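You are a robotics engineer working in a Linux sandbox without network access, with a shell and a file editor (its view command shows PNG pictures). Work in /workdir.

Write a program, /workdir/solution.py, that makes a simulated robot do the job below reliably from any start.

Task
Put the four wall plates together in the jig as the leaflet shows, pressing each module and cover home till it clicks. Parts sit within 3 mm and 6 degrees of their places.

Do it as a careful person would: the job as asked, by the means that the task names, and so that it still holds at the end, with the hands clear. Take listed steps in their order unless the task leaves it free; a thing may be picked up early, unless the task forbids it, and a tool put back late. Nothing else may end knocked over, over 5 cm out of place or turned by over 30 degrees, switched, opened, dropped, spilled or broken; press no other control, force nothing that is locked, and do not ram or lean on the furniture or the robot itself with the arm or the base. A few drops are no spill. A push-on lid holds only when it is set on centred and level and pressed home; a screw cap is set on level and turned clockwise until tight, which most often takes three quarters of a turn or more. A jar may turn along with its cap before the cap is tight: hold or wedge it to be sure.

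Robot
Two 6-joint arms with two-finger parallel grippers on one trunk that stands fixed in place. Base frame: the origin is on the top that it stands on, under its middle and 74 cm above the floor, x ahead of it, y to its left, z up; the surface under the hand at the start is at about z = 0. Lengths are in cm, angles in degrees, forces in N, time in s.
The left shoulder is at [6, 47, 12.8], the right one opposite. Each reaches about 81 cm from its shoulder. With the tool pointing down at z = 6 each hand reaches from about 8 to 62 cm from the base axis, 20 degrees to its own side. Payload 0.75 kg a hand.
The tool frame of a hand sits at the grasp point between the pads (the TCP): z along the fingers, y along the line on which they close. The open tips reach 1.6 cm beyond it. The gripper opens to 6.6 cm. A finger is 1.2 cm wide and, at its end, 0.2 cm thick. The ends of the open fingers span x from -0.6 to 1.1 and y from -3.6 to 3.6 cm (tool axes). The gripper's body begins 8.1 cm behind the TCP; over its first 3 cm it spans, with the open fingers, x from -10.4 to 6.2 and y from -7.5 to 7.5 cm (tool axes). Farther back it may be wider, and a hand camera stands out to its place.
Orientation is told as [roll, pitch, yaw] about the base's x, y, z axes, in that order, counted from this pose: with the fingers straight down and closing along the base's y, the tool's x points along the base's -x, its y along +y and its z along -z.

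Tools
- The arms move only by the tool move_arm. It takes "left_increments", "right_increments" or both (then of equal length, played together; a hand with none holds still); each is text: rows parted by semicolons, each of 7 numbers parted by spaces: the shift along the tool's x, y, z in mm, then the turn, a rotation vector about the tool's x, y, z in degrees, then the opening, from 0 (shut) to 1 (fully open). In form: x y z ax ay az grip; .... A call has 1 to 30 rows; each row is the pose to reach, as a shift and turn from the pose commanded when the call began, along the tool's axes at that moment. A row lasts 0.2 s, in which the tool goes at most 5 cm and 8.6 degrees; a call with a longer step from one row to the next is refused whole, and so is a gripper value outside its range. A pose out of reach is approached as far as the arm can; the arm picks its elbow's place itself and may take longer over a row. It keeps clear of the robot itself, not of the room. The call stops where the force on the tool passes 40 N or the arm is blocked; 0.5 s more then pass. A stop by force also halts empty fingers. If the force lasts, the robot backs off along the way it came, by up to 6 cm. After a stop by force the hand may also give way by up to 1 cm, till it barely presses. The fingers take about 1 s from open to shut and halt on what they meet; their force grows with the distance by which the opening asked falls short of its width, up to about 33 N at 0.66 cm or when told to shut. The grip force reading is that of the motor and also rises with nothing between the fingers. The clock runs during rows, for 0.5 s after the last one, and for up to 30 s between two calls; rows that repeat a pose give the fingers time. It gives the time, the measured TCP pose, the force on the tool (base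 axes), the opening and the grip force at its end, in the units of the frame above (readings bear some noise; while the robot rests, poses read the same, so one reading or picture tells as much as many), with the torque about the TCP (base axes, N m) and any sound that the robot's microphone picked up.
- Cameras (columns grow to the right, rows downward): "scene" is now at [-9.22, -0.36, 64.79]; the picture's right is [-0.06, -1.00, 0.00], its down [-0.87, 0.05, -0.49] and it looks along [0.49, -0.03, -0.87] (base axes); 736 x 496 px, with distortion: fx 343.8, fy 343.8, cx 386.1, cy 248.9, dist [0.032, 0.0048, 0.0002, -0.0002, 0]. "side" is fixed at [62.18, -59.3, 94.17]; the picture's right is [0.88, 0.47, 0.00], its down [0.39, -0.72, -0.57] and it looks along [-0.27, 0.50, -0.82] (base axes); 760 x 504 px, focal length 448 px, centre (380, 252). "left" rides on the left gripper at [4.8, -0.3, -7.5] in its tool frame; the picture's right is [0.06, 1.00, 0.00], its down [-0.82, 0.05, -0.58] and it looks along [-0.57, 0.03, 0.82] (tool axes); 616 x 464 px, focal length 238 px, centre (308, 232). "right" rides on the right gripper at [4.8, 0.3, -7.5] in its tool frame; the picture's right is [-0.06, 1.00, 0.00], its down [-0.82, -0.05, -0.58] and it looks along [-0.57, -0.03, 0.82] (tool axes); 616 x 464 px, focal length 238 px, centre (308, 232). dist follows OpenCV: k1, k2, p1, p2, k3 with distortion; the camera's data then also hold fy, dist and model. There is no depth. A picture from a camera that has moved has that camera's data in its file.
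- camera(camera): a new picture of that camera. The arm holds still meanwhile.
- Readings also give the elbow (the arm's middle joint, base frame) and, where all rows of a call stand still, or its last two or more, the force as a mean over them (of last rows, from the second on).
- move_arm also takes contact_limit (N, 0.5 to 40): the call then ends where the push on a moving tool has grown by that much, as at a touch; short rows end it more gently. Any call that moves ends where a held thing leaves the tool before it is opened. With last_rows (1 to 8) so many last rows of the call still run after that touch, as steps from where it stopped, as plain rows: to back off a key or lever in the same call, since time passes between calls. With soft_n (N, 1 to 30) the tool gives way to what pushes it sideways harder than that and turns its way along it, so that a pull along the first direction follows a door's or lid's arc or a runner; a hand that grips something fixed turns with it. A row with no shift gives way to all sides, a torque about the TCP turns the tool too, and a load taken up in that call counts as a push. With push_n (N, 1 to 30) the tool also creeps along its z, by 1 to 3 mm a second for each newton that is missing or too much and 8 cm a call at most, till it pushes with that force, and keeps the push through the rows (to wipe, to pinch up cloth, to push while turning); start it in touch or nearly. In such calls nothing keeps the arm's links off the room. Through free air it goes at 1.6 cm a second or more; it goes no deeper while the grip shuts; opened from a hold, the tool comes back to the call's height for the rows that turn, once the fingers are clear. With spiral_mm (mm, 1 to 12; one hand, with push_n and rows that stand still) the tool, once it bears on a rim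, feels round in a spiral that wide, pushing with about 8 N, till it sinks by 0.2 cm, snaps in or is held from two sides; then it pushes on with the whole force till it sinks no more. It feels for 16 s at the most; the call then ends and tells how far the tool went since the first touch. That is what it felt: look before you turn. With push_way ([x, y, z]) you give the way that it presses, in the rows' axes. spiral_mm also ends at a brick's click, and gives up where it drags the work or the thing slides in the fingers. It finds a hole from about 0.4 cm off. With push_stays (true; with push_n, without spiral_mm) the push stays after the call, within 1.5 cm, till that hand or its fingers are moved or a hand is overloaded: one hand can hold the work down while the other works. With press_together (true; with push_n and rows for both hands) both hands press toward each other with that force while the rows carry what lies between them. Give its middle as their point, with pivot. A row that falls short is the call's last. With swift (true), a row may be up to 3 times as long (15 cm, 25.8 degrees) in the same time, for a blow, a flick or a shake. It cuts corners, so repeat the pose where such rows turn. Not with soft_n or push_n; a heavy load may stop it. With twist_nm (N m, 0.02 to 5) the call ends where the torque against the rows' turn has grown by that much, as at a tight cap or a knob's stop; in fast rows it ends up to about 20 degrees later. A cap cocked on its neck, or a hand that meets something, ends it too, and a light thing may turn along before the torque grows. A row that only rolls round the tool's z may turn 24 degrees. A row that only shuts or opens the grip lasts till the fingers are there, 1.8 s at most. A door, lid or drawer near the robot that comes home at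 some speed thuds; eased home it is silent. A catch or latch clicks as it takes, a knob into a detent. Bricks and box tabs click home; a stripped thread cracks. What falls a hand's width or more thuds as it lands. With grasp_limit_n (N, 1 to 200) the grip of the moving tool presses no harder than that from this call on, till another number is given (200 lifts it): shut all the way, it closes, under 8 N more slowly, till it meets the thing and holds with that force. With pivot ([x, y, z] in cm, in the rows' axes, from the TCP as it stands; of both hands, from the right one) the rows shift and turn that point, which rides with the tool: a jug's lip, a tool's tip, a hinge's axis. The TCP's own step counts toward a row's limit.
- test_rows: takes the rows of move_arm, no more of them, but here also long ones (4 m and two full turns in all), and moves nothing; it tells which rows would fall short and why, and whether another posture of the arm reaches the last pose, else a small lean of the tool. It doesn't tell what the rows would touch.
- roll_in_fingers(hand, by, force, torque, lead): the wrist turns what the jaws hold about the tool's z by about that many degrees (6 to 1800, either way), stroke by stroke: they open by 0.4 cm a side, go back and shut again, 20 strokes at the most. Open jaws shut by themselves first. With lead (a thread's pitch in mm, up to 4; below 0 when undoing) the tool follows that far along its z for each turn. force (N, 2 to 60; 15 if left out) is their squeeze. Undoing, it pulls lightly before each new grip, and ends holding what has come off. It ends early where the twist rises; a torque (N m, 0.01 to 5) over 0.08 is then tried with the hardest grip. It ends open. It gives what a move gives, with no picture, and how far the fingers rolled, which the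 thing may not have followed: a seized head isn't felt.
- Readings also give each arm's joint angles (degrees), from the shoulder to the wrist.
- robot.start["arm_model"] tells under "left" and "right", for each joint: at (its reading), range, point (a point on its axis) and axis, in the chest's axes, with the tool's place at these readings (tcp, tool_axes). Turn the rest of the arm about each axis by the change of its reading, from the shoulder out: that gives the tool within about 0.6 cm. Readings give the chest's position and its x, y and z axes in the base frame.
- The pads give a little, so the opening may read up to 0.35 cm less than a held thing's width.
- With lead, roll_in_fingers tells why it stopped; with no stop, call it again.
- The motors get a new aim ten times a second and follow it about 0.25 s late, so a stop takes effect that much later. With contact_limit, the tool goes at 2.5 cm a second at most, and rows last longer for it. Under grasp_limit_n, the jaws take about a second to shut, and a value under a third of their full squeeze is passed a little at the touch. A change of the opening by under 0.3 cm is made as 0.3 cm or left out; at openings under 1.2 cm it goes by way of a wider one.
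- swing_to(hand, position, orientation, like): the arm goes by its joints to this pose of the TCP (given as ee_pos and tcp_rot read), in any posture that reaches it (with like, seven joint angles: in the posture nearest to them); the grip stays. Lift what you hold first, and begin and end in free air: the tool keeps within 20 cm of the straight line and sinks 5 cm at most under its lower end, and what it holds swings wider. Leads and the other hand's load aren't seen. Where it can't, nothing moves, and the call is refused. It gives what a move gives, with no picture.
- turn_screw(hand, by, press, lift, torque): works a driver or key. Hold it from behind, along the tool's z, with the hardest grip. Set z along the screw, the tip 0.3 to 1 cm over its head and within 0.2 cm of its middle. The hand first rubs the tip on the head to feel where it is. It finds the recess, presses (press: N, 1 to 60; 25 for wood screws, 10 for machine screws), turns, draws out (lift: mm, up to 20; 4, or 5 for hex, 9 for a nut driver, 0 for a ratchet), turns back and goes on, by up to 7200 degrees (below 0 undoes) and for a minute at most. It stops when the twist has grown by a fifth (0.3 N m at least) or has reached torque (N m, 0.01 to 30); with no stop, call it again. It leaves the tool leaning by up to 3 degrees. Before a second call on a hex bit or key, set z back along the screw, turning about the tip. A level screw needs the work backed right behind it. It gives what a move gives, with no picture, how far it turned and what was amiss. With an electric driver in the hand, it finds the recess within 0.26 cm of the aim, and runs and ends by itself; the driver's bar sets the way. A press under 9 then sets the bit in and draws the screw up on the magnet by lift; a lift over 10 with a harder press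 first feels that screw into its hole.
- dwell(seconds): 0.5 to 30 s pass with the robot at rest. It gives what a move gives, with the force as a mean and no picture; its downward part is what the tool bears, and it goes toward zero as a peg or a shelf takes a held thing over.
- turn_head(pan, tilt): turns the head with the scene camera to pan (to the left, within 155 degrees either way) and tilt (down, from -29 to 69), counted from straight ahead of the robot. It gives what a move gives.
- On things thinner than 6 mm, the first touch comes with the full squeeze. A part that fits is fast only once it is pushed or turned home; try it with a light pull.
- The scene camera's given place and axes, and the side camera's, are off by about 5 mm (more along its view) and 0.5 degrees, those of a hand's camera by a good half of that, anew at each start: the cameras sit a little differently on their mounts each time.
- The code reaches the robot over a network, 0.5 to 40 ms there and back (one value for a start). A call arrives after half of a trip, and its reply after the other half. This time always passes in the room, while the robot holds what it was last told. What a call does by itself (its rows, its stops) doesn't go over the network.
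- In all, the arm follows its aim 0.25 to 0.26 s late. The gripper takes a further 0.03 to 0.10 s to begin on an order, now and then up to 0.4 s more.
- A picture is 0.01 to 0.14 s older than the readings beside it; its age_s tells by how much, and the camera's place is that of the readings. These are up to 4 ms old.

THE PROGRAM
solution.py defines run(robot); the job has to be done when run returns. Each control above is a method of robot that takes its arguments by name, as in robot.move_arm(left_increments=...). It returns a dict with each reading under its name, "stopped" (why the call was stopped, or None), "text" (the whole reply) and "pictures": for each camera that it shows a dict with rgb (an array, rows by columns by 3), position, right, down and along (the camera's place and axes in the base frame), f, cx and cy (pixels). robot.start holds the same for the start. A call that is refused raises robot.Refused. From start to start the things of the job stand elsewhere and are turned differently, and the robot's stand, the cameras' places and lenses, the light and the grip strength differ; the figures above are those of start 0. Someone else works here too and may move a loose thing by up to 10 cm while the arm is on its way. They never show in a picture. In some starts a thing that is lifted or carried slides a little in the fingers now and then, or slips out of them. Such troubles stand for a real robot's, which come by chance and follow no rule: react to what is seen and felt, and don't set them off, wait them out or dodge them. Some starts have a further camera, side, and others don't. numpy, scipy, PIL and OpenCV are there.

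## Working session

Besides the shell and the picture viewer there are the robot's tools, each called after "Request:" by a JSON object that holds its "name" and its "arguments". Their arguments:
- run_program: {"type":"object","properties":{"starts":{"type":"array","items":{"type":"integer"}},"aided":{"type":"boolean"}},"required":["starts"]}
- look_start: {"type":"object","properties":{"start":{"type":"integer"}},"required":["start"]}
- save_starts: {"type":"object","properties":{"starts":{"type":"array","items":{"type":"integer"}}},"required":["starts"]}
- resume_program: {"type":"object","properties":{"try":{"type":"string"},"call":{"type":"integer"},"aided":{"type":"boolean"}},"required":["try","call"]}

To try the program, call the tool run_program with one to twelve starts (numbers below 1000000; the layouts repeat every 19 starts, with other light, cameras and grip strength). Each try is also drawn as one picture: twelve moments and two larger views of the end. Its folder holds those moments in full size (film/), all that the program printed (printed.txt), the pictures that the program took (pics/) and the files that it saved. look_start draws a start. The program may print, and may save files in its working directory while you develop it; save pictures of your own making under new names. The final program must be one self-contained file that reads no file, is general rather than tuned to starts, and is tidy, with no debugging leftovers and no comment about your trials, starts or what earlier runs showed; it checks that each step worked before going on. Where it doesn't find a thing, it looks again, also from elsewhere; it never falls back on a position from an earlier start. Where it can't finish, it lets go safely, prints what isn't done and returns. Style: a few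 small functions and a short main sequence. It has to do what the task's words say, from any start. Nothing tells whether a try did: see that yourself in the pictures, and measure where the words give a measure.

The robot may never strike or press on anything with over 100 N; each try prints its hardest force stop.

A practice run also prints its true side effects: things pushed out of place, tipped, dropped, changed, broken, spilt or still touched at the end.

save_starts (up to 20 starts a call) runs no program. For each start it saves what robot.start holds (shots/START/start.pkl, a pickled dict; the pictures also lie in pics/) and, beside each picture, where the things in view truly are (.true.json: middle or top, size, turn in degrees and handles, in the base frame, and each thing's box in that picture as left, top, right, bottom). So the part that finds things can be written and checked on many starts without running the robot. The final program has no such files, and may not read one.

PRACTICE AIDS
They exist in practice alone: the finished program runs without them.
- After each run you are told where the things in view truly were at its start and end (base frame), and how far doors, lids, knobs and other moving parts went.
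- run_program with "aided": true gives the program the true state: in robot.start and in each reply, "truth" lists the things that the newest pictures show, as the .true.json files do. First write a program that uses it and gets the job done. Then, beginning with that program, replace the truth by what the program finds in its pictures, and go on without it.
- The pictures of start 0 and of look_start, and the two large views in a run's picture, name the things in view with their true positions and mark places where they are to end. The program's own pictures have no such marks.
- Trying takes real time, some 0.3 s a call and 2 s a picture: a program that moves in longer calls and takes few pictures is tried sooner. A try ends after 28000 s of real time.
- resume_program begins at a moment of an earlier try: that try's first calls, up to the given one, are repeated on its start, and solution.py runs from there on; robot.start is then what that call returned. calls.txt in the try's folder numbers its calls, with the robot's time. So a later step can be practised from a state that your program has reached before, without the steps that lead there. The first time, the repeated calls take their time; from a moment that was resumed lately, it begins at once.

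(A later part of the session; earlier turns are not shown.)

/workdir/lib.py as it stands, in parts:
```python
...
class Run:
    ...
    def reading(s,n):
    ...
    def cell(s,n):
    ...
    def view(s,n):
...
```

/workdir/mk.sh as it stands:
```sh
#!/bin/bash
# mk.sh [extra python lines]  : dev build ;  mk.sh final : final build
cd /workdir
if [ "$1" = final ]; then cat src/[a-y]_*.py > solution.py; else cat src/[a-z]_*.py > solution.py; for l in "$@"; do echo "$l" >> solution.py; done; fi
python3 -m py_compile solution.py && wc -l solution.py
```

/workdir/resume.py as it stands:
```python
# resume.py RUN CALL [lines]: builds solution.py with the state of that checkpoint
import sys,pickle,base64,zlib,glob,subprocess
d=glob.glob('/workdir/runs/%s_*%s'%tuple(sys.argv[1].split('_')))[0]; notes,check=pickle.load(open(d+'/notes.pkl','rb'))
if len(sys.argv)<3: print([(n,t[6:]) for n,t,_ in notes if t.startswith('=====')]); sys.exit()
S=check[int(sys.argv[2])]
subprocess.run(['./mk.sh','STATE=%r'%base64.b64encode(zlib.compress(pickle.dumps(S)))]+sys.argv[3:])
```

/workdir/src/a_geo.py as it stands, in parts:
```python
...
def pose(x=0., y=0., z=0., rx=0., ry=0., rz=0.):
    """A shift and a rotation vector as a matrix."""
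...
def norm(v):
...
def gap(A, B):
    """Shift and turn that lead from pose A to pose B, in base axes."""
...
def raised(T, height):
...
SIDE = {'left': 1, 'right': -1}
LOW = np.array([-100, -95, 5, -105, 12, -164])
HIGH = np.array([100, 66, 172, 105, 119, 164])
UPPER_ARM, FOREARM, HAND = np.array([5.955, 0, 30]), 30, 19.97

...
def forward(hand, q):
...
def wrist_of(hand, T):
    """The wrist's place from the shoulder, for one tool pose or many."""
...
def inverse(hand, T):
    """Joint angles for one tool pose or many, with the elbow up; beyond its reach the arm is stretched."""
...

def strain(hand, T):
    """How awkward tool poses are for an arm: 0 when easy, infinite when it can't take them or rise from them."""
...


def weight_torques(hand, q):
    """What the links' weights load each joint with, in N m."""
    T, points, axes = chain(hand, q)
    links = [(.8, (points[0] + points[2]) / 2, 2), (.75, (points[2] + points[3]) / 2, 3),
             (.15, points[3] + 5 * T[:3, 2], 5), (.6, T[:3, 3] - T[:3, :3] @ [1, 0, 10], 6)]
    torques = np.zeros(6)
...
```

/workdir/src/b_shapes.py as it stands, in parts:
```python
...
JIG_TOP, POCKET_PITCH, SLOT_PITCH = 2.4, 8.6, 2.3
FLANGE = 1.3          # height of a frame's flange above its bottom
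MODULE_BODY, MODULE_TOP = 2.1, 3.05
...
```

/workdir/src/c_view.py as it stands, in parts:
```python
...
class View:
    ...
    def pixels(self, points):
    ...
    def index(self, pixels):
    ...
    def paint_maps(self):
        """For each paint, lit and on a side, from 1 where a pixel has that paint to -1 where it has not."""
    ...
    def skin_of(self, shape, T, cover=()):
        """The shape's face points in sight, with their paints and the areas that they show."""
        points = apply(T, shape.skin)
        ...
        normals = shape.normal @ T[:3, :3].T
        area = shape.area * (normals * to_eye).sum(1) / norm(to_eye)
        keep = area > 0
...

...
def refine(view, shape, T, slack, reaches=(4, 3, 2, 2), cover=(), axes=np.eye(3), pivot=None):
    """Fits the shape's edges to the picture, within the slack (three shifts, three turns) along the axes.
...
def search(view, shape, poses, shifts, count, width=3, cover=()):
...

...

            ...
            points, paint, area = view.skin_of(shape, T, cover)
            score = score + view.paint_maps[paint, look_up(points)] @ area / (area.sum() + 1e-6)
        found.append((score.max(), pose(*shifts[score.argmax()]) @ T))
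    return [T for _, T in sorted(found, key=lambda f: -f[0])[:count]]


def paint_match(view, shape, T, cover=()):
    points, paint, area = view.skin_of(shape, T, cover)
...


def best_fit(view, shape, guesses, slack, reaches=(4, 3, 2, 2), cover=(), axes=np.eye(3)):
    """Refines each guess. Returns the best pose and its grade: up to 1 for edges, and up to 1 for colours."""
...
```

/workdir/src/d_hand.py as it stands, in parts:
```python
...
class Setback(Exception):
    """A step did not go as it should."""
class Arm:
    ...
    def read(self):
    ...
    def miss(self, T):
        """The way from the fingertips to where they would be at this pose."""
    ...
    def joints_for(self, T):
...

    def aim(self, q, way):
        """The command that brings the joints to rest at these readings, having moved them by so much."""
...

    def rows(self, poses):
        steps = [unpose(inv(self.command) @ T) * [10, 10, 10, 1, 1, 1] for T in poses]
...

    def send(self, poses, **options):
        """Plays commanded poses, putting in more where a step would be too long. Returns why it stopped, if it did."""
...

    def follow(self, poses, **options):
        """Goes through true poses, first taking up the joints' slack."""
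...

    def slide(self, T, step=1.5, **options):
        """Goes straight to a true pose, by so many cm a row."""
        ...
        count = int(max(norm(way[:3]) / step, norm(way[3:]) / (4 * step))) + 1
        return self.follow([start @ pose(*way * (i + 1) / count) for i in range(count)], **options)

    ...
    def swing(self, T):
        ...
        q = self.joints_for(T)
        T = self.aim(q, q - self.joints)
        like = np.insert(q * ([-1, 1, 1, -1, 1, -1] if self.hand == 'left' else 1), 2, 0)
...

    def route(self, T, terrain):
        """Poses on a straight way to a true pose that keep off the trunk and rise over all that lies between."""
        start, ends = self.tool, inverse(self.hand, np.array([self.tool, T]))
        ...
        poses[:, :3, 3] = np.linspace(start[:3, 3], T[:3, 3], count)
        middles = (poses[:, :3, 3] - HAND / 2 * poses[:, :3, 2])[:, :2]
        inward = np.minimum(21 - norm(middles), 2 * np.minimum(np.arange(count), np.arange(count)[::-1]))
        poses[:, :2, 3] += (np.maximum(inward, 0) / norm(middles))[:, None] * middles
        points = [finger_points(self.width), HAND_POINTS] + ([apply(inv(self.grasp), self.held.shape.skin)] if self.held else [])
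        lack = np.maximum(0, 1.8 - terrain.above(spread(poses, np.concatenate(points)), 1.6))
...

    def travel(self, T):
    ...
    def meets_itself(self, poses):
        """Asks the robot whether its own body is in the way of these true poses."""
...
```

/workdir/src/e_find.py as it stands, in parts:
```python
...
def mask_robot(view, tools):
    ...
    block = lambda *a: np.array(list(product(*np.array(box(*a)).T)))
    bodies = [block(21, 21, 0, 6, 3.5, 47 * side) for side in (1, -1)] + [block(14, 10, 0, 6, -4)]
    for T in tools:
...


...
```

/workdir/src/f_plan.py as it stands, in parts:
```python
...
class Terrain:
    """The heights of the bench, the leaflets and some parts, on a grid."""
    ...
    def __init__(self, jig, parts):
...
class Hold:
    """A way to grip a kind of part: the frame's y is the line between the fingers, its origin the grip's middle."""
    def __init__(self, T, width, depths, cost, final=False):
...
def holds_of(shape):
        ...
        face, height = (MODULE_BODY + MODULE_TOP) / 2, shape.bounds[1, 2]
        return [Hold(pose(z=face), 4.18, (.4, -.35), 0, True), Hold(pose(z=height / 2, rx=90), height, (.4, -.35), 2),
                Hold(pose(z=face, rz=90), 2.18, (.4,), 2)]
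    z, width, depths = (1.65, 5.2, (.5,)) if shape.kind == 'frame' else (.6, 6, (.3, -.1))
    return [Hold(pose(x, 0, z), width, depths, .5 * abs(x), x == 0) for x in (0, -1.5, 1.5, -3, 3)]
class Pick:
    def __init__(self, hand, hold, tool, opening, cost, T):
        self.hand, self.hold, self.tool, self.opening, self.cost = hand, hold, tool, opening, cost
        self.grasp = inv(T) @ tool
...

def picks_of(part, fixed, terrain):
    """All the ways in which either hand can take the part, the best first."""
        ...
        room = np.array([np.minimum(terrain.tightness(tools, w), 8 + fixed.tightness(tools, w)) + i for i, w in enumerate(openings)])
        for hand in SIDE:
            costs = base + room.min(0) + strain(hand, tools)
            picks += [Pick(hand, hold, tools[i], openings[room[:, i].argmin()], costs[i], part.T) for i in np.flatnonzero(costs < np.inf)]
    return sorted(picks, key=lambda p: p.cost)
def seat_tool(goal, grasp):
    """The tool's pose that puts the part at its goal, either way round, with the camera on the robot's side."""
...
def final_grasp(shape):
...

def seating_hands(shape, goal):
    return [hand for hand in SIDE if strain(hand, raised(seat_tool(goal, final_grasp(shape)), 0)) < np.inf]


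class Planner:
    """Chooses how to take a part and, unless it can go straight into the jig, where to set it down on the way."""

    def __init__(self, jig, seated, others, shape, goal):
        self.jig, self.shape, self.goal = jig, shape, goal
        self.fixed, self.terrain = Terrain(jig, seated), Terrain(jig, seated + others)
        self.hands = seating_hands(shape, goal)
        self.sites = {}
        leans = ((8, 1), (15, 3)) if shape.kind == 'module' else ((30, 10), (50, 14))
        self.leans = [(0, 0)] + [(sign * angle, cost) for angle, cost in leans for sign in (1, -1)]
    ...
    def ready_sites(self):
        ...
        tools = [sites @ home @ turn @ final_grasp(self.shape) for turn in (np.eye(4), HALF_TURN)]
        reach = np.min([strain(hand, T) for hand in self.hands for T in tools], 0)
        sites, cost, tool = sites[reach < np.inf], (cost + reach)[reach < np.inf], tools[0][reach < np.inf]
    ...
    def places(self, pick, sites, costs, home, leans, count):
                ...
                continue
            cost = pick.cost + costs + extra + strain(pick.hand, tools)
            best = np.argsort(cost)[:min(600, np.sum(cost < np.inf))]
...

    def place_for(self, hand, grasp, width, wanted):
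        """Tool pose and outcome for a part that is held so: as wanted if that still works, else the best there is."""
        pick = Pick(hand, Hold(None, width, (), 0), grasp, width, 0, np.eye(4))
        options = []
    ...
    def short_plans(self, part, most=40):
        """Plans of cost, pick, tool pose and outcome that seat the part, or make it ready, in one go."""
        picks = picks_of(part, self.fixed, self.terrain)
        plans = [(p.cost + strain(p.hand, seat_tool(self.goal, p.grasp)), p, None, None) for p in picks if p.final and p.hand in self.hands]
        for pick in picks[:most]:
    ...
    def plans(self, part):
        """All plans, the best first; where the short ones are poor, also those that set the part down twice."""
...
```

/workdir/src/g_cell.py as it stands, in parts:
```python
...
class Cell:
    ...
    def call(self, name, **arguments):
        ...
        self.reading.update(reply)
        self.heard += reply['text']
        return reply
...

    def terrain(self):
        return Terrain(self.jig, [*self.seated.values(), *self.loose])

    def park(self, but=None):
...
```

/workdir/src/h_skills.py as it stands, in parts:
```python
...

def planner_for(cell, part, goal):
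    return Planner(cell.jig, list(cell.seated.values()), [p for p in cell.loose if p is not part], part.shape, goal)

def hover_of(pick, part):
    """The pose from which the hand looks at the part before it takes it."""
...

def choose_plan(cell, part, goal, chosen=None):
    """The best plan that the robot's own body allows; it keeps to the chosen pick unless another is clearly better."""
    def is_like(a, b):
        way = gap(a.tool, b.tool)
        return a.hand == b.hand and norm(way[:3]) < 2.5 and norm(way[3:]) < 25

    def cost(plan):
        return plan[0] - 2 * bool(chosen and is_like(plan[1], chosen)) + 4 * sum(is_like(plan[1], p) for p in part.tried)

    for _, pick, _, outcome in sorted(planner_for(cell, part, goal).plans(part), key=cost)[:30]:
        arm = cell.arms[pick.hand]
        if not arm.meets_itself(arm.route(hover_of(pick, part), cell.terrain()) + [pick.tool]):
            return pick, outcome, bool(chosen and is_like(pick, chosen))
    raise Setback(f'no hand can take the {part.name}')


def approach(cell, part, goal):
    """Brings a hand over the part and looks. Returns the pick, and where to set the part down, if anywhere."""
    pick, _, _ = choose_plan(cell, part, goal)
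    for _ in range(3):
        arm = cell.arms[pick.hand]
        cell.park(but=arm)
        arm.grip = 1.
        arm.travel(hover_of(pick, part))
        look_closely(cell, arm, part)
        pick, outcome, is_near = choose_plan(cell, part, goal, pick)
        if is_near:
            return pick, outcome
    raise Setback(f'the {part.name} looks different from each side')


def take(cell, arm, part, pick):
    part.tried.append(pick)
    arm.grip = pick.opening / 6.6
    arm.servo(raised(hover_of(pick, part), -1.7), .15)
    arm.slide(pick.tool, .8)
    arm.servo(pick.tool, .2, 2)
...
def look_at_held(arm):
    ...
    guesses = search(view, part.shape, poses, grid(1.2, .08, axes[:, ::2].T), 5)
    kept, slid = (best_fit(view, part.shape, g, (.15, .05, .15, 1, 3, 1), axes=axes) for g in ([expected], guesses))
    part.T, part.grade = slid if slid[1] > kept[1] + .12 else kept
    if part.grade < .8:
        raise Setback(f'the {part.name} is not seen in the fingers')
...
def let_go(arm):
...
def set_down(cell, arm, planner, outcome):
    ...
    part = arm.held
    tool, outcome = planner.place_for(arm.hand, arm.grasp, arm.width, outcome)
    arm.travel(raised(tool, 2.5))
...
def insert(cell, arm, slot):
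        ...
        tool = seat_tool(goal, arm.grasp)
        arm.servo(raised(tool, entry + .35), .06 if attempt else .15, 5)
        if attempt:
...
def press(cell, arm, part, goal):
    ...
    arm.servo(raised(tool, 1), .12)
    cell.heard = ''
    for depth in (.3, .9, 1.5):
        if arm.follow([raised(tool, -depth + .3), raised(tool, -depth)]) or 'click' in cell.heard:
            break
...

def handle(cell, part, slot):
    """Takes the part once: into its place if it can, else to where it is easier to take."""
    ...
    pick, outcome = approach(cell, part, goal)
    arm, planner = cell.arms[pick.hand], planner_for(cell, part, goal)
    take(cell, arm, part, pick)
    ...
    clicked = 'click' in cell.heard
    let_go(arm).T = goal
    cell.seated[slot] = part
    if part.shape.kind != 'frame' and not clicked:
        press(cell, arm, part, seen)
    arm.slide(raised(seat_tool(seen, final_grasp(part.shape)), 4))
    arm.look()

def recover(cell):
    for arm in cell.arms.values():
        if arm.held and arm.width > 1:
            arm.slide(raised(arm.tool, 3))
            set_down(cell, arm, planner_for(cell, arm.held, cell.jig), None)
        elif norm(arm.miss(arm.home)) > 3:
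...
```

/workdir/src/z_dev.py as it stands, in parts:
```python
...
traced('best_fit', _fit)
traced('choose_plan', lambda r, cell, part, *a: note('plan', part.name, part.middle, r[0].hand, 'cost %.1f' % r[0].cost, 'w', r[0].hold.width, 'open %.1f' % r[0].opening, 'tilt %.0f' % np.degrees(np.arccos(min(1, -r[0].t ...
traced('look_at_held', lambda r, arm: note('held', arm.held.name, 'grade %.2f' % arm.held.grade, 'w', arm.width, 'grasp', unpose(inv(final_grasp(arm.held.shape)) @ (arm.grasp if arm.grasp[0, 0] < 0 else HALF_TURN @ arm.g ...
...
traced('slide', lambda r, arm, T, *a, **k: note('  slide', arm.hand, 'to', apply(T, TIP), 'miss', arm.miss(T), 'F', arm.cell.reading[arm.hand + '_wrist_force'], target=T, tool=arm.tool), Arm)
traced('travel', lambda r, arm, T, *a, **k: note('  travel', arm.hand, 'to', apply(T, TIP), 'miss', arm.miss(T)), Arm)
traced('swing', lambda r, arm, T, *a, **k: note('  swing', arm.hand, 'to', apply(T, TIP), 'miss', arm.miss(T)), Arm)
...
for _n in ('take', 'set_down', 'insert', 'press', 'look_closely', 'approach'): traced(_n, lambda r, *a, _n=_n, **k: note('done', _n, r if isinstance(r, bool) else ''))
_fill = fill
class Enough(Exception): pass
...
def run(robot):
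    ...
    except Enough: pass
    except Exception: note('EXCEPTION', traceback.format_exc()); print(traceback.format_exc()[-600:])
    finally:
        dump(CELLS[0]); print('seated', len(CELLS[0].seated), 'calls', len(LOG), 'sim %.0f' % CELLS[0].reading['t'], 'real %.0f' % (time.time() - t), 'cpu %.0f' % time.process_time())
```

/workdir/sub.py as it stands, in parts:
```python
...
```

```bash
cd /workdir; python3 - <<'EOF'
from sub import *
import re
between('a','def strain(','def weight_torques','''def strain(arm, T, spare=0):
    """How awkward tool poses are for an arm: 0 when easy, infinite when it can't take them or rise from them."""
    q, wrist = inverse(arm.hand, T) - arm.offsets, wrist_of(arm.hand, T)
    stretch, inward = norm(wrist + [0, 0, 1] * np.maximum(0, 7.5 - T[..., 2:3, 3])), -SIDE[arm.hand] * q[..., 0]
    from_foot = [norm(p[..., :2]) - 5 * spare for p in (wrist, wrist + HAND / 2 * T[..., :3, 2], wrist + HAND * T[..., :3, 2])]
    possible = ((q > LOW + 3 * spare) & (q < HIGH - 3 * spare)).all(-1) & (stretch < 59.9 - .6 * spare) & \\
        (inward < WAIST_LIMIT - 1.5 * spare) & (from_foot[0] > 12) & (from_foot[1] > 15) & (from_foot[2] > 12.5)
    cost = .4 * np.maximum(0, stretch - 57) + .5 * np.maximum(0, 20 - np.minimum(from_foot[1], from_foot[0] + 4)) + \\
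        .3 * np.maximum(0, inward - 73) + .04 * np.maximum(0, 25 - q[..., 4]) + abs(q[..., 3]) / 200
    return np.where(possible, cost, np.inf)


''')
sub('a',"UPPER_ARM, FOREARM","WAIST_LIMIT = 75.5      # toward the trunk\nUPPER_ARM, FOREARM")
sub('a','''def weight_torques(hand, q):
    """What the links' weights load each joint with, in N m."""''','''def weight_torques(hand, q, push=0):
    """What the links' weights load each joint with, in N m, while the fingertips push down with so many N."""''')
sub('a',"@ [1, 0, 10], 6)]","@ [1, 0, 10], 6),\n             (-push / 9.81, T[:3, 3] + 1.6 * T[:3, 2], 6)]")
sub('b','FLANGE = 1.3 ','FLANGE = 1.2 ')
# grading
sub('c',"area = shape.area * (normals * to_eye).sum(1) / norm(to_eye)","area = shape.area * (normals * to_eye).sum(1) / norm(to_eye) ** 3")
sub('c',"with their paints and the areas that they show","with their paints and the solid angles that they fill")
sub('c',"@ area / (area.sum() + 1e-6)\n        found","@ area / (area.sum() + 1e-9)\n        found")
between('c','def paint_match',None,'''def best_fit(view, shape, guesses, slack, reaches=(4, 3, 2, 2), cover=(), axes=np.eye(3), favour=0.):
    """Refines each guess, favouring the first by so much. Returns the best pose and its grade:
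    up to 1 for the edges that it meets, and up to 1 for the colours that it accounts for."""
    poses, grades = zip(*(refine(view, shape, T, slack, reaches, cover, axes) for T in guesses))
    if len(shape.skin):
        skins = [view.skin_of(shape, T, cover) for T in poses]
        matches = [view.paint_maps[paint, view.index(view.pixels(points))] @ area for points, paint, area in skins]
        areas = np.array([area.sum() for _, _, area in skins]) + 1e-9
        best = np.argmax(grades + matches / areas.max() + favour * np.eye(len(poses))[0])
        return poses[best], grades[best] + matches[best] / areas[best]
    return poses[np.argmax(grades)], max(grades)
''')
sub('h','''    kept, slid = (best_fit(view, part.shape, g, (.15, .05, .15, 1, 3, 1), axes=axes) for g in ([expected], guesses))
    part.T, part.grade = slid if slid[1] > kept[1] + .12 else kept
''','''    part.T, part.grade = best_fit(view, part.shape, [expected] + guesses, (.15, .05, .15, 1, 3, 1), axes=axes, favour=.12)
''')
sub('e',"[block(14, 10, 0, 6, -4)]","[block(19, 13, 0, 6, -3)]")
# arm
between('d','    def aim(self','    def rows','''    def aim(self, q, way, push=0):
        """The command that brings the joints to rest at these readings, moving this way (-1 to 1) and pushing so."""
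        load = weight_torques(self.hand, q, push)
        sag = np.array([0, .12, -.16, 0, 0, 0]) + np.array([0, .152, .217, .8, 1, 0]) * load
        return forward(self.hand, q - sag + way * np.array([.23, .2 + .08 * abs(load[1]), .51, .18, .14, .38]))

''')
between('d','    def follow(self','    def slide','''    def follow(self, poses, push=0):
        """Goes through true poses, first taking up the joints' slack."""
        path = [self.joints] + [self.joints_for(T) for T in poses]
        way = np.clip((path[:4][-1] - path[0]) / .1, -1, 1)
        aims = [self.aim(path[0], way)] * (push == 0)
        for before, q in zip(path, path[1:]):
            way = np.clip(way + (q - before) / .1, -1, 1)
            aims.append(self.aim(q, way, push))
        return self.send(aims + aims[-1:])

''')
sub('d',"def slide(self, T, step=1.5, **options):","def slide(self, T, step=1.5):")
sub('d',"for i in range(count)], **options)","for i in range(count)])")
sub('d',"T = self.aim(q, q - self.joints)","T = self.aim(q, np.clip((q - self.joints) / .1, -1, 1))")
between('d',"        middles = (poses","        points = [finger",'''        leeway = 2 * np.minimum(np.arange(count), np.arange(count)[::-1])
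        middles = (wrist_of(self.hand, poses) + HAND / 2 * poses[:, :3, 2])[:, :2]
        poses[:, :2, 3] += (np.clip(22 - norm(middles), 0, leeway) / norm(middles))[:, None] * middles
        x, y, _ = wrist_of(self.hand, poses).T
        poses[:, 0, 3] += np.clip(-SIDE[self.hand] * y / np.tan(np.radians(WAIST_LIMIT - 4)) - x, 0, leeway)
''')
sub('d',"that keep off the trunk and","that keep off the robot itself and")
# planner takes arms
s=open('/workdir/src/f_plan.py').read()
s=s.replace("def __init__(self, hand, hold, tool, opening, cost, T):\n        self.hand, self.hold, self.tool, self.opening, self.cost = hand,","def __init__(self, arm, hold, tool, opening, cost, T):\n        self.arm, self.hold, self.tool, self.opening, self.cost = arm,")
s=s.replace("def picks_of(part, fixed, terrain):","def picks_of(part, arms, fixed, terrain):").replace("for hand in SIDE:\n            costs = base + room.min(0) + strain(hand, tools)","for arm in arms:\n            costs = base + room.min(0) + strain(arm, tools)").replace("[Pick(hand, hold, tools[i]","[Pick(arm, hold, tools[i]")
s=s.replace('''def seating_hands(shape, goal):
    return [hand for hand in SIDE if strain(hand, raised(seat_tool(goal, final_grasp(shape)), 0)) < np.inf]


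''','')
s=s.replace('''    def __init__(self, jig, seated, others, shape, goal):
        self.jig, self.shape, self.goal = jig, shape, goal
        self.fixed, self.terrain = Terrain(jig, seated), Terrain(jig, seated + others)
        self.hands = seating_hands(shape, goal)
''','''    def __init__(self, cell, part, goal):
        self.jig, self.arms, self.shape, self.goal = cell.jig, list(cell.arms.values()), part.shape, goal
        self.fixed, self.terrain = Terrain(cell.jig, cell.seated.values()), cell.terrain(but=part)
        self.seaters = [arm for arm in self.arms if strain(arm, seat_tool(goal, final_grasp(part.shape)), .5) < np.inf]
''').replace("if shape.kind == 'module' else ((30","if part.shape.kind == 'module' else ((30")
s=s.replace("[strain(hand, T) for hand in self.hands for T in tools]","[strain(arm, T, 1) for arm in self.seaters for T in tools]").replace("strain(pick.hand, tools)","strain(pick.arm, tools, 1)")
s=s.replace("def place_for(self, hand, grasp, width, wanted):","def place_for(self, arm, wanted):").replace("Pick(hand, Hold(None, width, (), 0), grasp, width, 0, np.eye(4))","Pick(arm, Hold(None, arm.width, (), 0), arm.grasp, arm.width, 0, np.eye(4))")
s=s.replace("picks_of(part, self.fixed","picks_of(part, self.arms, self.fixed").replace("strain(p.hand, seat_tool","strain(p.arm, seat_tool").replace("p.hand in self.hands","p.arm in self.seaters")
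s=s.replace("Hold(pose(z=face), 4.18, (.4, -.35), 0, True)","Hold(pose(z=face), 4.18, (.3, -.35), 0, True)").replace("(1.65, 5.2, (.5,))","(1.6, 5.2, (.25,))")
open('/workdir/src/f_plan.py','w').write(s)
sub('g','''    def terrain(self):
        return Terrain(self.jig, [*self.seated.values(), *self.loose])''','''    def terrain(self, but=None):
        return Terrain(self.jig, [part for part in [*self.seated.values(), *self.loose] if part is not but])''')
sub('g',"self.heard += reply['text']","self.heard += reply.get('heard') or ''")
between('h','def planner_for','def hover_of','')
between('h','def choose_plan','def take(','''def is_like(a, b):
    way = gap(a.tool, b.tool)
    return a.arm is b.arm and norm(way[:3]) < 2.5 and norm(way[3:]) < 25


def choose_plan(cell, part, goal, chosen=None, loyalty=0):
    """The best plan that the robot's own body allows; the pick chosen before has a lead of so much."""
    def cost(plan):
        lead = loyalty * (is_like(plan[1], chosen) + (plan[1].arm is chosen.arm)) if chosen else 0
        return plan[0] - lead + 4 * sum(is_like(plan[1], pick) for pick in part.tried)

    for _, pick, _, outcome in sorted(Planner(cell, part, goal).plans(part), key=cost)[:30]:
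        if not pick.arm.meets_itself(pick.arm.route(hover_of(pick, part), cell.terrain()) + [pick.tool]):
            return pick, outcome
    raise Setback(f'no hand can take the {part.name}')


def approach(cell, part, goal):
    """Brings a hand over the part and looks. Returns the pick, and where to set the part down, if anywhere."""
    pick, outcome = choose_plan(cell, part, goal)
    for loyalty in (1, 3, 10, None):
        cell.park(but=pick.arm)
        pick.arm.grip = 1.
        pick.arm.travel(hover_of(pick, part))
        if loyalty is None:
            break
        look_closely(cell, pick.arm, part)
        chosen, (pick, outcome) = pick, choose_plan(cell, part, goal, pick, loyalty)
        if is_like(pick, chosen):
            break
    return pick, outcome


''')
s=open('/workdir/src/h_skills.py').read()
s=s.replace("planner.place_for(arm.hand, arm.grasp, arm.width, outcome)","planner.place_for(arm, outcome)").replace("cell.arms[pick.hand], planner_for(cell, part, goal)","pick.arm, Planner(cell, part, goal)").replace("planner_for(cell, arm.held, cell.jig)","Planner(cell, arm.held, goal)").replace("def recover(cell):","def recover(cell, goal):").replace("recover(cell)\n","recover(cell, goal)\n")
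s=s.replace(".06 if attempt else .15, 5)",".09 if attempt else .2, 3)")
open('/workdir/src/h_skills.py','w').write(s)
between('h',"    for depth in (.3","def handle",'''    for force in (6, 14, 22, 30, 36):
        snapped = 'snap' in cell.heard
        if arm.follow([raised(tool, .3), tool][force > 6:], force) or snapped:
            break
    arm.slide(raised(tool, 3))
    return 'snap' in cell.heard


''')
between('h',"    cell.heard = ''\n    if part.shape.kind != 'frame':\n        arm.slide(raised(seat","    arm.slide(raised(seat_tool(seen, final","""    let_go(arm).T = goal
    cell.seated[slot] = part
    if part.shape.kind != 'frame':
        press(cell, arm, part, seen)
""")
sub('z',"r[0].hand","r[0].arm.hand")
sub('z',"traced('travel'","traced('follow', lambda r, arm, P, push=0: push and note('  push', push, 'miss', arm.miss(P[-1]), 'F', arm.cell.reading[arm.hand + '_wrist_force']), Arm)\ntraced('travel'")
EOF
python3 /tmp/h1.py 008_1901 | awk '{print $1,$2,$3,$4,$5,$6,$7,$8,$9,$10}' | tail -12; python3 resume.py 008_1901; python3 resume.py 008_1905
```

```text
213 switch 1.25 [ 0. 0.01 0.02 0.21 -0.43 0.07]
215 switch 1.26 [ 0. 0.01 0.01 -0.26 -0.45 -0.02]
241 dimmer 1.74 [0. 0. 0. 0. 0. 0.] 0.2
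244 dimmer 1.58 [-0.02 -0.01 0.01 -0.15 0.85 0.07] 0.2
259 dimmer 1.53 [0. 0. 0. 0. 0. 0.] 0.2
262 dimmer 1.48 [-0.01 0.01 0.07 0.07 -0.73 0.1 ]
265 dimmer 1.45 [-0. 0. 0.05 0.25 -0.6 0.08] 0.2
296 socket 1.55 [0. 0. 0. 0. 0. 0.] 0.3
299 socket 1.54 [ 0.04 -0.04 0.06 -0.19 -1.89 0.01]
313 socket 1.64 [0. 0. 0. 0. 0. 0.] 0.2
316 socket 1.69 [ 0.03 0. -0.03 0.04 -0.58 0.03]
318 socket 1.69 [ 0.03 0.01 -0.03 0.07 -0.49 0.05]
[(38, "('grey', 0, 0)"), (64, "('orange', 1, 0)"), (87, "('teal', 2, 0)"), (141, "('purple', 3, 0)"), (184, "('switch', 0, 0)"), (228, "('dimmer', 1, 0)"), (283, "('socket', 2, 0)"), (336, "('switch', 3, 0)")]
[(38, "('grey', 0, 0)"), (63, "('orange', 1, 0)"), (89, "('teal', 2, 0)"), (133, "('purple', 3, 0)"), (177, "('switch', 0, 0)"), (231, "('dimmer', 1, 0)"), (283, "('socket', 2, 0)"), (319, "('switch', 3, 0)")]
```

```bash
cd /workdir; python3 - <<'EOF'
from sub import *
sub('z',"_fill = fill","SAID = []\ndef print(*a): note('PRINT', *a); SAID.append(' '.join(map(str, a)))\n_fill = fill")
sub('z',"print(traceback.format_exc()[-600:])","SAID.append(traceback.format_exc()[-150:])")
sub('z',"print('seated', len","__import__('builtins').print(len(SAID), 'prints;', '; '.join(SAID)[-260:], '| seated', len")
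EOF
./mk.sh
```

```text
1471 solution.py
```

Request:
{"name": "run_program", "arguments": {"starts": [1901,1902,1904,1906,1907,1908,1909,1910], "aided": true}}

```text
start 1901: the program ran to its end; ended at 836 s after 582 calls; force stops 0; side effects: plate module is still touched; picture: runs/009_start1901/film.png
truly, at the start (base frame, cm): grey module frame middle [20.1, 25.5, 1.0], turned -1.0 degrees; orange module frame middle [46.5, 23.5, 1.0], turned -92.0 degrees; teal module frame middle [31.5, 27.1, 1.0], turned -95.0 degrees; purple module frame middle [35.0, 37.4, 1.0], turned -10.0 degrees; white switch module middle [44.7, 8.7, 1.1], turned -147.0 degrees; red bell module middle [43.6, 2.1, 1.1], turned -26.0 degrees; white switch module middle [17.1, 8.2, 1.1], turned -169.0 degrees; white cover plate middle [41.8, -37.2, 1.8], turned -90.0 degrees; yellow dimmer module middle [45.0, -10.1, 1.1], turned -90.0 degrees; black socket module middle [38.6, -27.0, 1.1], turned 33.0 degrees; yellow dimmer module middle [25.5, -28.4, 1.1], turned -124.0 degrees; green cover plate middle [13.9, -26.3, 0.6], turned -94.0 degrees; black socket module middle [43.6, 15.5, 1.1], turned -4.0 degrees; white switch module middle [32.2, 16.2, 1.1], turned -137.0 degrees; black socket module middle [49.7, 41.3, 1.1], turned 17.0 degrees; blue cover plate middle [46.5, -45.7, 1.8], turned -90.0 degrees
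truly, at the end (base frame, cm): grey module frame middle [30.1, 6.2, 2.2], turned 90.0 degrees; orange module frame middle [29.9, -2.3, 2.2], turned -90.0 degrees; teal module frame middle [29.9, -10.8, 2.2], turned -90.0 degrees; purple module frame middle [30.1, -19.3, 2.2], turned 90.0 degrees; white switch module middle [44.7, 8.7, 1.1], turned -147.0 degrees; red bell module middle [30.1, 6.2, 2.8], turned -90.0 degrees; white switch module middle [17.1, 8.2, 1.1], turned -169.0 degrees; white cover plate middle [41.8, -37.2, 1.8], turned -90.0 degrees; yellow dimmer module middle [32.2, -2.2, 3.1], turned -90.0 degrees; black socket module middle [32.2, -10.8, 2.6], turned -90.0 degrees; yellow dimmer module middle [25.5, -28.4, 1.1], turned -124.0 degrees; green cover plate middle [13.9, -26.3, 0.6], turned -94.0 degrees; black socket module middle [29.9, -2.3, 2.6], turned 91.0 degrees; white switch module middle [32.4, 6.2, 2.8], turned 90.0 degrees; black socket module middle [49.7, 41.3, 1.1], turned 17.0 degrees; blue cover plate middle [47.1, -45.8, 1.8], turned -90.0 degrees
4 prints; the grey is not where it was; the arm was stopped on its way; something is in the way of the socket; y", line 1272, in set_down
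    raise Setback(f'something is in the way of the {part.name}')
<run_path>.Setback: something is in the way of the socket
 | seated 11 calls 582 sim 836 real 1301 cpu 80

start 1902: the program ran to its end; ended at 1450 s after 976 calls; force stops 0; side effects: none; picture: runs/009_start1902/film.png
truly, at the start (base frame, cm): grey module frame middle [27.7, 34.2, 1.0], turned 63.0 degrees; orange module frame middle [44.7, 24.9, 1.0], turned 13.0 degrees; teal module frame middle [21.6, 23.0, 1.0], turned 78.0 degrees; purple module frame middle [47.4, 42.3, 1.0], turned 80.0 degrees; white switch module middle [47.4, -26.3, 1.1], turned -143.0 degrees; red bell module middle [17.0, -22.9, 1.1], turned 50.0 degrees; white switch module middle [16.6, 12.7, 1.1], turned -169.0 degrees; white cover plate middle [46.3, -34.4, 1.8], turned -90.0 degrees; yellow dimmer module middle [36.1, -26.2, 1.1], turned 83.0 degrees; black socket module middle [39.6, -3.9, 1.1], turned -157.0 degrees; yellow dimmer module middle [30.2, -28.4, 1.1], turned -11.0 degrees; green cover plate middle [31.5, -36.5, 1.8], turned -90.0 degrees; black socket module middle [40.6, -12.3, 1.1], turned -38.0 degrees; white switch module middle [41.8, 14.8, 1.1], turned 102.0 degrees; black socket module middle [37.2, 36.2, 1.1], turned 24.0 degrees; blue cover plate middle [42.8, -47.0, 1.8], turned -38.0 degrees
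truly, at the end (base frame, cm): grey module frame middle [30.0, 6.3, 2.2], turned 90.0 degrees; orange module frame middle [30.1, -2.2, 2.2], turned 90.0 degrees; teal module frame middle [29.9, -10.7, 2.2], turned -90.0 degrees; purple module frame middle [30.1, -19.2, 2.2], turned -90.0 degrees; white switch module middle [27.8, -19.2, 2.8], turned 90.0 degrees; red bell module middle [30.0, 6.3, 2.8], turned 90.0 degrees; white switch module middle [27.7, 6.3, 2.8], turned -90.0 degrees; white cover plate middle [30.0, 6.3, 3.1], turned 90.0 degrees; yellow dimmer module middle [32.4, -2.2, 3.1], turned -90.0 degrees; black socket module middle [30.1, -2.2, 2.6], turned -90.0 degrees; yellow dimmer module middle [27.8, -2.2, 3.1], turned 90.0 degrees; green cover plate middle [30.1, -2.2, 3.1], turned -90.0 degrees; black socket module middle [32.2, -10.7, 2.6], turned -90.0 degrees; white switch module middle [32.3, 6.2, 2.8], turned -90.0 degrees; black socket module middle [27.6, -10.7, 2.6], turned 90.0 degrees; blue cover plate middle [29.9, -10.7, 3.1], turned -90.0 degrees
2 prints; the purple is not where it was; the green did not go in | seated 20 calls 976 sim 1450 real 2142 cpu 132

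start 1904: the program ran to its end; ended at 1541 s after 1027 calls; force stops 2, the hardest at 42 N; side effects: none; picture: runs/009_start1904/film.png
truly, at the start (base frame, cm): grey module frame middle [29.3, 36.1, 1.0], turned 85.0 degrees; orange module frame middle [46.5, 18.2, 1.0], turned -155.0 degrees; teal module frame middle [29.3, 21.7, 1.0], turned 4.0 degrees; purple module frame middle [42.6, 32.9, 1.0], turned 149.0 degrees; white switch module middle [42.6, -11.6, 1.1], turned -158.0 degrees; red bell module middle [47.2, -26.2, 1.1], turned 2.0 degrees; white switch module middle [37.5, 12.8, 1.1], turned 90.0 degrees; white cover plate middle [46.5, -37.5, 1.8], turned -94.0 degrees; yellow dimmer module middle [36.1, -27.0, 1.1], turned -169.0 degrees; black socket module middle [40.4, 3.3, 1.1], turned 57.0 degrees; yellow dimmer module middle [41.7, -19.9, 1.1], turned 54.0 degrees; green cover plate middle [25.5, -35.2, 1.6], turned 109.0 degrees; black socket module middle [18.7, 7.1, 1.1], turned 65.0 degrees; white switch module middle [19.2, 16.4, 1.1], turned -126.0 degrees; black socket module middle [36.7, 21.5, 1.1], turned 135.0 degrees; blue cover plate middle [46.2, -50.0, 1.8], turned 134.0 degrees
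truly, at the end (base frame, cm): grey module frame middle [30.1, 6.2, 2.2], turned -90.0 degrees; orange module frame middle [30.0, -2.2, 2.2], turned -90.0 degrees; teal module frame middle [30.0, -10.7, 2.2], turned -90.0 degrees; purple module frame middle [30.1, -19.2, 2.2], turned 90.0 degrees; white switch module middle [32.4, -19.2, 2.8], turned -90.0 degrees; red bell module middle [30.1, 6.3, 2.8], turned 91.0 degrees; white switch module middle [32.4, 6.2, 2.8], turned 91.0 degrees; white cover plate middle [31.0, 6.3, 3.8], turned 90.0 degrees; yellow dimmer module middle [27.7, -2.2, 3.1], turned 90.0 degrees; black socket module middle [32.3, -10.7, 2.6], turned -90.0 degrees; yellow dimmer module middle [32.3, -2.2, 3.1], turned 90.0 degrees; green cover plate middle [30.0, -2.2, 3.1], turned 90.0 degrees; black socket module middle [30.0, -2.2, 2.6], turned 90.0 degrees; white switch module middle [27.8, 6.1, 2.8], turned 90.0 degrees; black socket module middle [27.7, -10.7, 2.6], turned -90.0 degrees; blue cover plate middle [30.0, -10.7, 3.1], turned 90.0 degrees
0 prints;  | seated 20 calls 1027 sim 1541 real 2327 cpu 144

start 1906: the program ran to its end; ended at 60 s after 68 calls; force stops 0; side effects: none; picture: runs/009_start1906/film.png
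truly, at the start (base frame, cm): grey module frame middle [14.7, 31.5, 1.0], turned 123.0 degrees; orange module frame middle [42.0, 22.8, 1.0], turned 106.0 degrees; teal module frame middle [30.7, 34.6, 1.0], turned 151.0 degrees; purple module frame middle [46.3, 36.1, 1.0], turned 92.0 degrees; white switch module middle [48.4, -19.4, 1.1], turned -29.0 degrees; red bell module middle [41.9, -20.9, 1.1], turned -112.0 degrees; white switch module middle [23.6, 22.0, 1.1], turned 84.0 degrees; white cover plate middle [43.7, -36.3, 1.6], turned 14.0 degrees; yellow dimmer module middle [32.1, 24.5, 1.1], turned -32.0 degrees; black socket module middle [46.8, -6.5, 1.1], turned 68.0 degrees; yellow dimmer module middle [31.5, -23.7, 1.1], turned 179.0 degrees; green cover plate middle [27.2, -33.3, 1.8], turned -96.0 degrees; black socket module middle [30.5, 48.6, 1.1], turned -33.0 degrees; white switch module middle [42.2, 2.7, 1.1], turned -31.0 degrees; black socket module middle [37.3, 44.1, 1.1], turned -162.0 degrees; blue cover plate middle [45.7, -49.0, 1.2], turned -79.0 degrees
truly, at the end (base frame, cm): grey module frame middle [14.7, 31.5, 1.0], turned 123.0 degrees; orange module frame middle [42.0, 22.8, 1.0], turned 106.0 degrees; teal module frame middle [30.7, 34.6, 1.0], turned 151.0 degrees; purple module frame middle [46.3, 36.1, 1.0], turned 92.0 degrees; white switch module middle [48.4, -19.4, 1.1], turned -29.0 degrees; red bell module middle [41.9, -20.9, 1.1], turned -112.0 degrees; white switch module middle [23.6, 22.0, 1.1], turned 84.0 degrees; white cover plate middle [43.7, -36.3, 1.6], turned 14.0 degrees; yellow dimmer module middle [32.1, 24.5, 1.1], turned -32.0 degrees; black socket module middle [46.8, -6.5, 1.1],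 turned 68.0 degrees; yellow dimmer module middle [31.5, -23.7, 1.1], turned 179.0 degrees; green cover plate middle [27.2, -33.3, 1.8], turned -96.0 degrees; black socket module middle [30.5, 48.6, 1.1], turned -33.0 degrees; white switch module middle [42.2, 2.7, 1.1], turned -31.0 degrees; black socket module middle [37.3, 44.1, 1.1], turned -162.0 degrees; blue cover plate middle [45.7, -49.0, 1.2], turned -79.0 degrees
11 prints; ; no hand can take the grey; no hand can take the grey; no hand can take the grey; no hand can take the grey; ^^^
  File "solution.py", line 1371, in fill
    raise Setback(f'the {slot[0]} could not be fitted')
<run_path>.Setback: the grey could not be fitted
 | seated 0 calls 68 sim 48 real 139 cpu 25

start 1907: the program ran to its end; ended at 1423 s after 1032 calls; force stops 0; side effects: none; picture: runs/009_start1907/film.png
truly, at the start (base frame, cm): grey module frame middle [12.8, 30.5, 1.0], turned 72.0 degrees; orange module frame middle [38.5, 23.5, 1.0], turned -5.0 degrees; teal module frame middle [24.3, 19.2, 1.0], turned 15.0 degrees; purple module frame middle [37.4, 40.9, 1.0], turned -12.0 degrees; white switch module middle [35.2, -28.5, 1.1], turned -84.0 degrees; red bell module middle [49.4, -23.8, 1.1], turned -92.0 degrees; white switch module middle [42.6, 4.1, 1.1], turned 176.0 degrees; white cover plate middle [46.3, -35.9, 1.8], turned -90.0 degrees; yellow dimmer module middle [41.2, -17.3, 2.0], turned -70.0 degrees; black socket module middle [46.7, -10.7, 1.1], turned 148.0 degrees; yellow dimmer module middle [22.2, -31.0, 1.1], turned 88.0 degrees; green cover plate middle [31.5, -36.5, 1.8], turned -90.0 degrees; black socket module middle [47.2, 21.0, 1.1], turned -87.0 degrees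; white switch module middle [49.1, -0.7, 1.1], turned 45.0 degrees; black socket module middle [45.3, 12.1, 1.1], turned -59.0 degrees; blue cover plate middle [46.5, -45.0, 1.8], turned -91.0 degrees
truly, at the end (base frame, cm): grey module frame middle [30.0, 6.3, 2.2], turned 90.0 degrees; orange module frame middle [30.0, -2.2, 2.2], turned 90.0 degrees; teal module frame middle [30.1, -10.7, 2.2], turned -90.0 degrees; purple module frame middle [30.0, -19.2, 2.2], turned -90.0 degrees; white switch module middle [32.3, -19.2, 2.8], turned -90.0 degrees; red bell module middle [30.0, 6.2, 2.8], turned 90.0 degrees; white switch module middle [32.3, 6.3, 2.8], turned 90.0 degrees; white cover plate middle [30.0, 6.3, 3.1], turned 90.0 degrees; yellow dimmer module middle [32.3, -2.2, 3.1], turned 90.0 degrees; black socket module middle [32.4, -10.6, 2.6], turned -90.0 degrees; yellow dimmer module middle [27.7, -2.2, 3.1], turned 90.0 degrees; green cover plate middle [30.3, -2.2, 3.7], turned -90.0 degrees; black socket module middle [27.8, -10.7, 2.6], turned 90.0 degrees; white switch module middle [27.7, 6.2, 2.8], turned 90.0 degrees; black socket module middle [30.0, -2.1, 2.6], turned -90.0 degrees; blue cover plate middle [30.1, -10.7, 3.1], turned -90.0 degrees
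12 prints; ; no hand can take the pink; no hand can take the pink; no hand can take the pink; no hand can take the pink; ^^^
  File "solution.py", line 1371, in fill
    raise Setback(f'the {slot[0]} could not be fitted')
<run_path>.Setback: the pink could not be fitted
 | seated 19 calls 1032 sim 1417 real 2127 cpu 124

start 1908: the program ran to its end; ended at 1403 s after 980 calls; force stops 0; side effects: none; picture: runs/009_start1908/film.png
truly, at the start (base frame, cm): grey module frame middle [12.9, 28.2, 1.0], turned -90.0 degrees; orange module frame middle [47.1, 22.4, 1.0], turned -90.0 degrees; teal module frame middle [13.2, 11.3, 1.0], turned -145.0 degrees; purple module frame middle [32.9, 38.8, 1.0], turned 31.0 degrees; white switch module middle [48.6, -16.9, 1.1], turned -80.0 degrees; red bell module middle [44.4, -58.0, 1.1], turned -47.0 degrees; white switch module middle [38.7, 14.7, 1.1], turned -60.0 degrees; white cover plate middle [46.3, -28.7, 1.2], turned -170.0 degrees; yellow dimmer module middle [36.7, -27.1, 1.1], turned -177.0 degrees; black socket module middle [38.8, -3.4, 1.1], turned 83.0 degrees; yellow dimmer module middle [40.2, -16.4, 1.1], turned -27.0 degrees; green cover plate middle [14.7, -25.9, 0.6], turned 74.0 degrees; black socket module middle [48.5, 12.4, 1.1], turned -115.0 degrees; white switch module middle [49.6, 4.4, 1.7], turned -86.0 degrees; black socket module middle [31.2, 20.9, 1.1], turned -115.0 degrees; blue cover plate middle [46.5, -45.7, 1.8], turned -90.0 degrees
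truly, at the end (base frame, cm): grey module frame middle [30.1, 6.2, 2.2], turned -90.0 degrees; orange module frame middle [30.1, -2.2, 2.2], turned 90.0 degrees; teal module frame middle [29.9, -10.7, 2.2], turned 90.0 degrees; purple module frame middle [30.0, -19.2, 2.2], turned 90.0 degrees; white switch module middle [32.3, -19.2, 2.8], turned 90.0 degrees; red bell module middle [30.1, 6.1, 2.8], turned -90.0 degrees; white switch module middle [32.4, 6.1, 2.8], turned 90.0 degrees; white cover plate middle [30.9, 6.2, 3.8], turned -91.0 degrees; yellow dimmer module middle [27.8, -2.1, 3.1], turned 90.0 degrees; black socket module middle [30.1, -2.2, 2.6], turned 90.0 degrees; yellow dimmer module middle [32.4, -2.2, 3.1], turned 90.0 degrees; green cover plate middle [30.1, -2.2, 3.1], turned 90.0 degrees; black socket module middle [30.0, -19.1, 2.6], turned 91.0 degrees; white switch module middle [27.7, -19.2, 2.8], turned 90.0 degrees; black socket module middle [27.6, -10.6, 2.6], turned 90.0 degrees; blue cover plate middle [29.9, -10.7, 3.1], turned -90.0 degrees
1 prints; something is in the way of the socket | seated 20 calls 980 sim 1403 real 2155 cpu 108

start 1909: the program ran to its end; ended at 1131 s after 792 calls; force stops 0; side effects: none; picture: runs/009_start1909/film.png
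truly, at the start (base frame, cm): grey module frame middle [29.1, 39.0, 1.0], turned -22.0 degrees; orange module frame middle [39.6, 27.2, 1.0], turned 150.0 degrees; teal module frame middle [24.0, 29.3, 1.0], turned -92.0 degrees; purple module frame middle [39.6, 41.3, 1.0], turned -5.0 degrees; white switch module middle [45.5, -8.1, 1.7], turned -97.0 degrees; red bell module middle [36.5, -4.8, 1.1], turned -178.0 degrees; white switch module middle [29.5, 20.5, 1.1], turned 69.0 degrees; white cover plate middle [40.7, -29.1, 1.8], turned -85.0 degrees; yellow dimmer module middle [36.8, -20.5, 1.1], turned 75.0 degrees; black socket module middle [40.7, 16.9, 1.1], turned 174.0 degrees; yellow dimmer module middle [35.6, -11.7, 2.0], turned -102.0 degrees; green cover plate middle [9.7, -31.0, 0.6], turned -95.0 degrees; black socket module middle [12.1, 23.8, 1.1], turned 66.0 degrees; white switch module middle [36.9, 1.0, 1.7], turned -107.0 degrees; black socket module middle [36.6, 7.9, 1.1], turned 178.0 degrees; blue cover plate middle [38.4, -46.4, 1.2], turned -171.0 degrees
truly, at the end (base frame, cm): grey module frame middle [25.1, 11.2, 2.2], turned 90.0 degrees; orange module frame middle [25.1, 2.7, 2.2], turned -90.0 degrees; teal module frame middle [25.1, -5.7, 2.2], turned 90.0 degrees; purple module frame middle [25.1, -14.2, 2.2], turned 90.0 degrees; white switch module middle [22.8, -14.2, 2.8], turned 90.0 degrees; red bell module middle [25.1, 11.1, 2.8], turned 90.0 degrees; white switch module middle [27.4, 11.1, 2.8], turned 90.0 degrees; white cover plate middle [25.1, 11.2, 3.1], turned -90.0 degrees; yellow dimmer module middle [22.8, 2.7, 3.1], turned -89.0 degrees; black socket module middle [25.1, 2.7, 2.6], turned 90.0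 degrees; yellow dimmer module middle [27.4, 2.7, 3.1], turned 90.0 degrees; green cover plate middle [9.7, -31.0, 0.6], turned -95.0 degrees; black socket module middle [22.8, -5.7, 2.6], turned -90.0 degrees; white switch module middle [25.1, -5.7, 2.8], turned 90.0 degrees; black socket module middle [27.4, -5.7, 2.6], turned 90.0 degrees; blue cover plate middle [38.4, -46.4, 1.2], turned -171.0 degrees
11 prints;  hand can take the green; no hand can take the green; no hand can take the green; no hand can take the green; ^^
  File "solution.py", line 1371, in fill
    raise Setback(f'the {slot[0]} could not be fitted')
<run_path>.Setback: the green could not be fitted
 | seated 17 calls 792 sim 1125 real 1725 cpu 91

start 1910: the program ran to its end; ended at 1683 s after 1151 calls; force stops 0; side effects: none; picture: runs/009_start1910/film.png
truly, at the start (base frame, cm): grey module frame middle [22.9, 37.0, 1.0], turned -62.0 degrees; orange module frame middle [37.8, 43.6, 1.0], turned 107.0 degrees; teal module frame middle [23.4, 24.5, 1.0], turned 139.0 degrees; purple module frame middle [45.4, 27.1, 1.0], turned -122.0 degrees; white switch module middle [39.8, -14.2, 1.1], turned 54.0 degrees; red bell module middle [40.7, -6.0, 1.1], turned 86.0 degrees; white switch module middle [44.0, 9.6, 1.1], turned 109.0 degrees; white cover plate middle [46.4, -30.5, 1.8], turned -92.0 degrees; yellow dimmer module middle [34.3, -22.7, 1.1], turned 7.0 degrees; black socket module middle [18.3, -19.8, 1.1], turned 112.0 degrees; yellow dimmer module middle [18.1, -29.9, 1.1], turned 94.0 degrees; green cover plate middle [21.8, -36.5, 1.3], turned -91.0 degrees; black socket module middle [40.7, 0.4, 1.1], turned 80.0 degrees; white switch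 module middle [33.5, 26.4, 1.1], turned -177.0 degrees; black socket module middle [49.1, 46.3, 1.1], turned 94.0 degrees; blue cover plate middle [46.5, -41.8, 1.8], turned 84.0 degrees
truly, at the end (base frame, cm): grey module frame middle [30.1, 11.3, 2.2], turned -90.0 degrees; orange module frame middle [30.1, 2.8, 2.2], turned 90.0 degrees; teal module frame middle [30.1, -5.7, 2.2], turned 90.0 degrees; purple module frame middle [30.1, -14.3, 2.2], turned 90.0 degrees; white switch module middle [32.4, -14.2, 2.8], turned -90.0 degrees; red bell module middle [30.1, 11.3, 2.8], turned -90.0 degrees; white switch module middle [32.4, 11.3, 2.8], turned -90.0 degrees; white cover plate middle [30.1, 11.3, 3.2], turned 90.0 degrees; yellow dimmer module middle [32.4, 2.8, 3.1], turned 90.0 degrees; black socket module middle [30.1, -14.2, 2.6], turned 90.0 degrees; yellow dimmer module middle [27.8, 2.7, 3.1], turned 90.0 degrees; green cover plate middle [30.1, 2.8, 3.1], turned -90.0 degrees; black socket module middle [32.4, -5.7, 2.6], turned -90.0 degrees; white switch module middle [27.8, 11.2, 2.8], turned -90.0 degrees; black socket module middle [27.8, -5.7, 2.6], turned -90.0 degrees; blue cover plate middle [30.1, -5.7, 3.1], turned 90.0 degrees
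7 prints; the teal is not where it was; the place for the green is not seen; the place for the green is not seen; the place for the green is not seen; the place for the green is not seen; the place for the green is not seen; the place for the green is not seen | seated 20 calls 1151 sim 1683 real 2513 cpu 127
```

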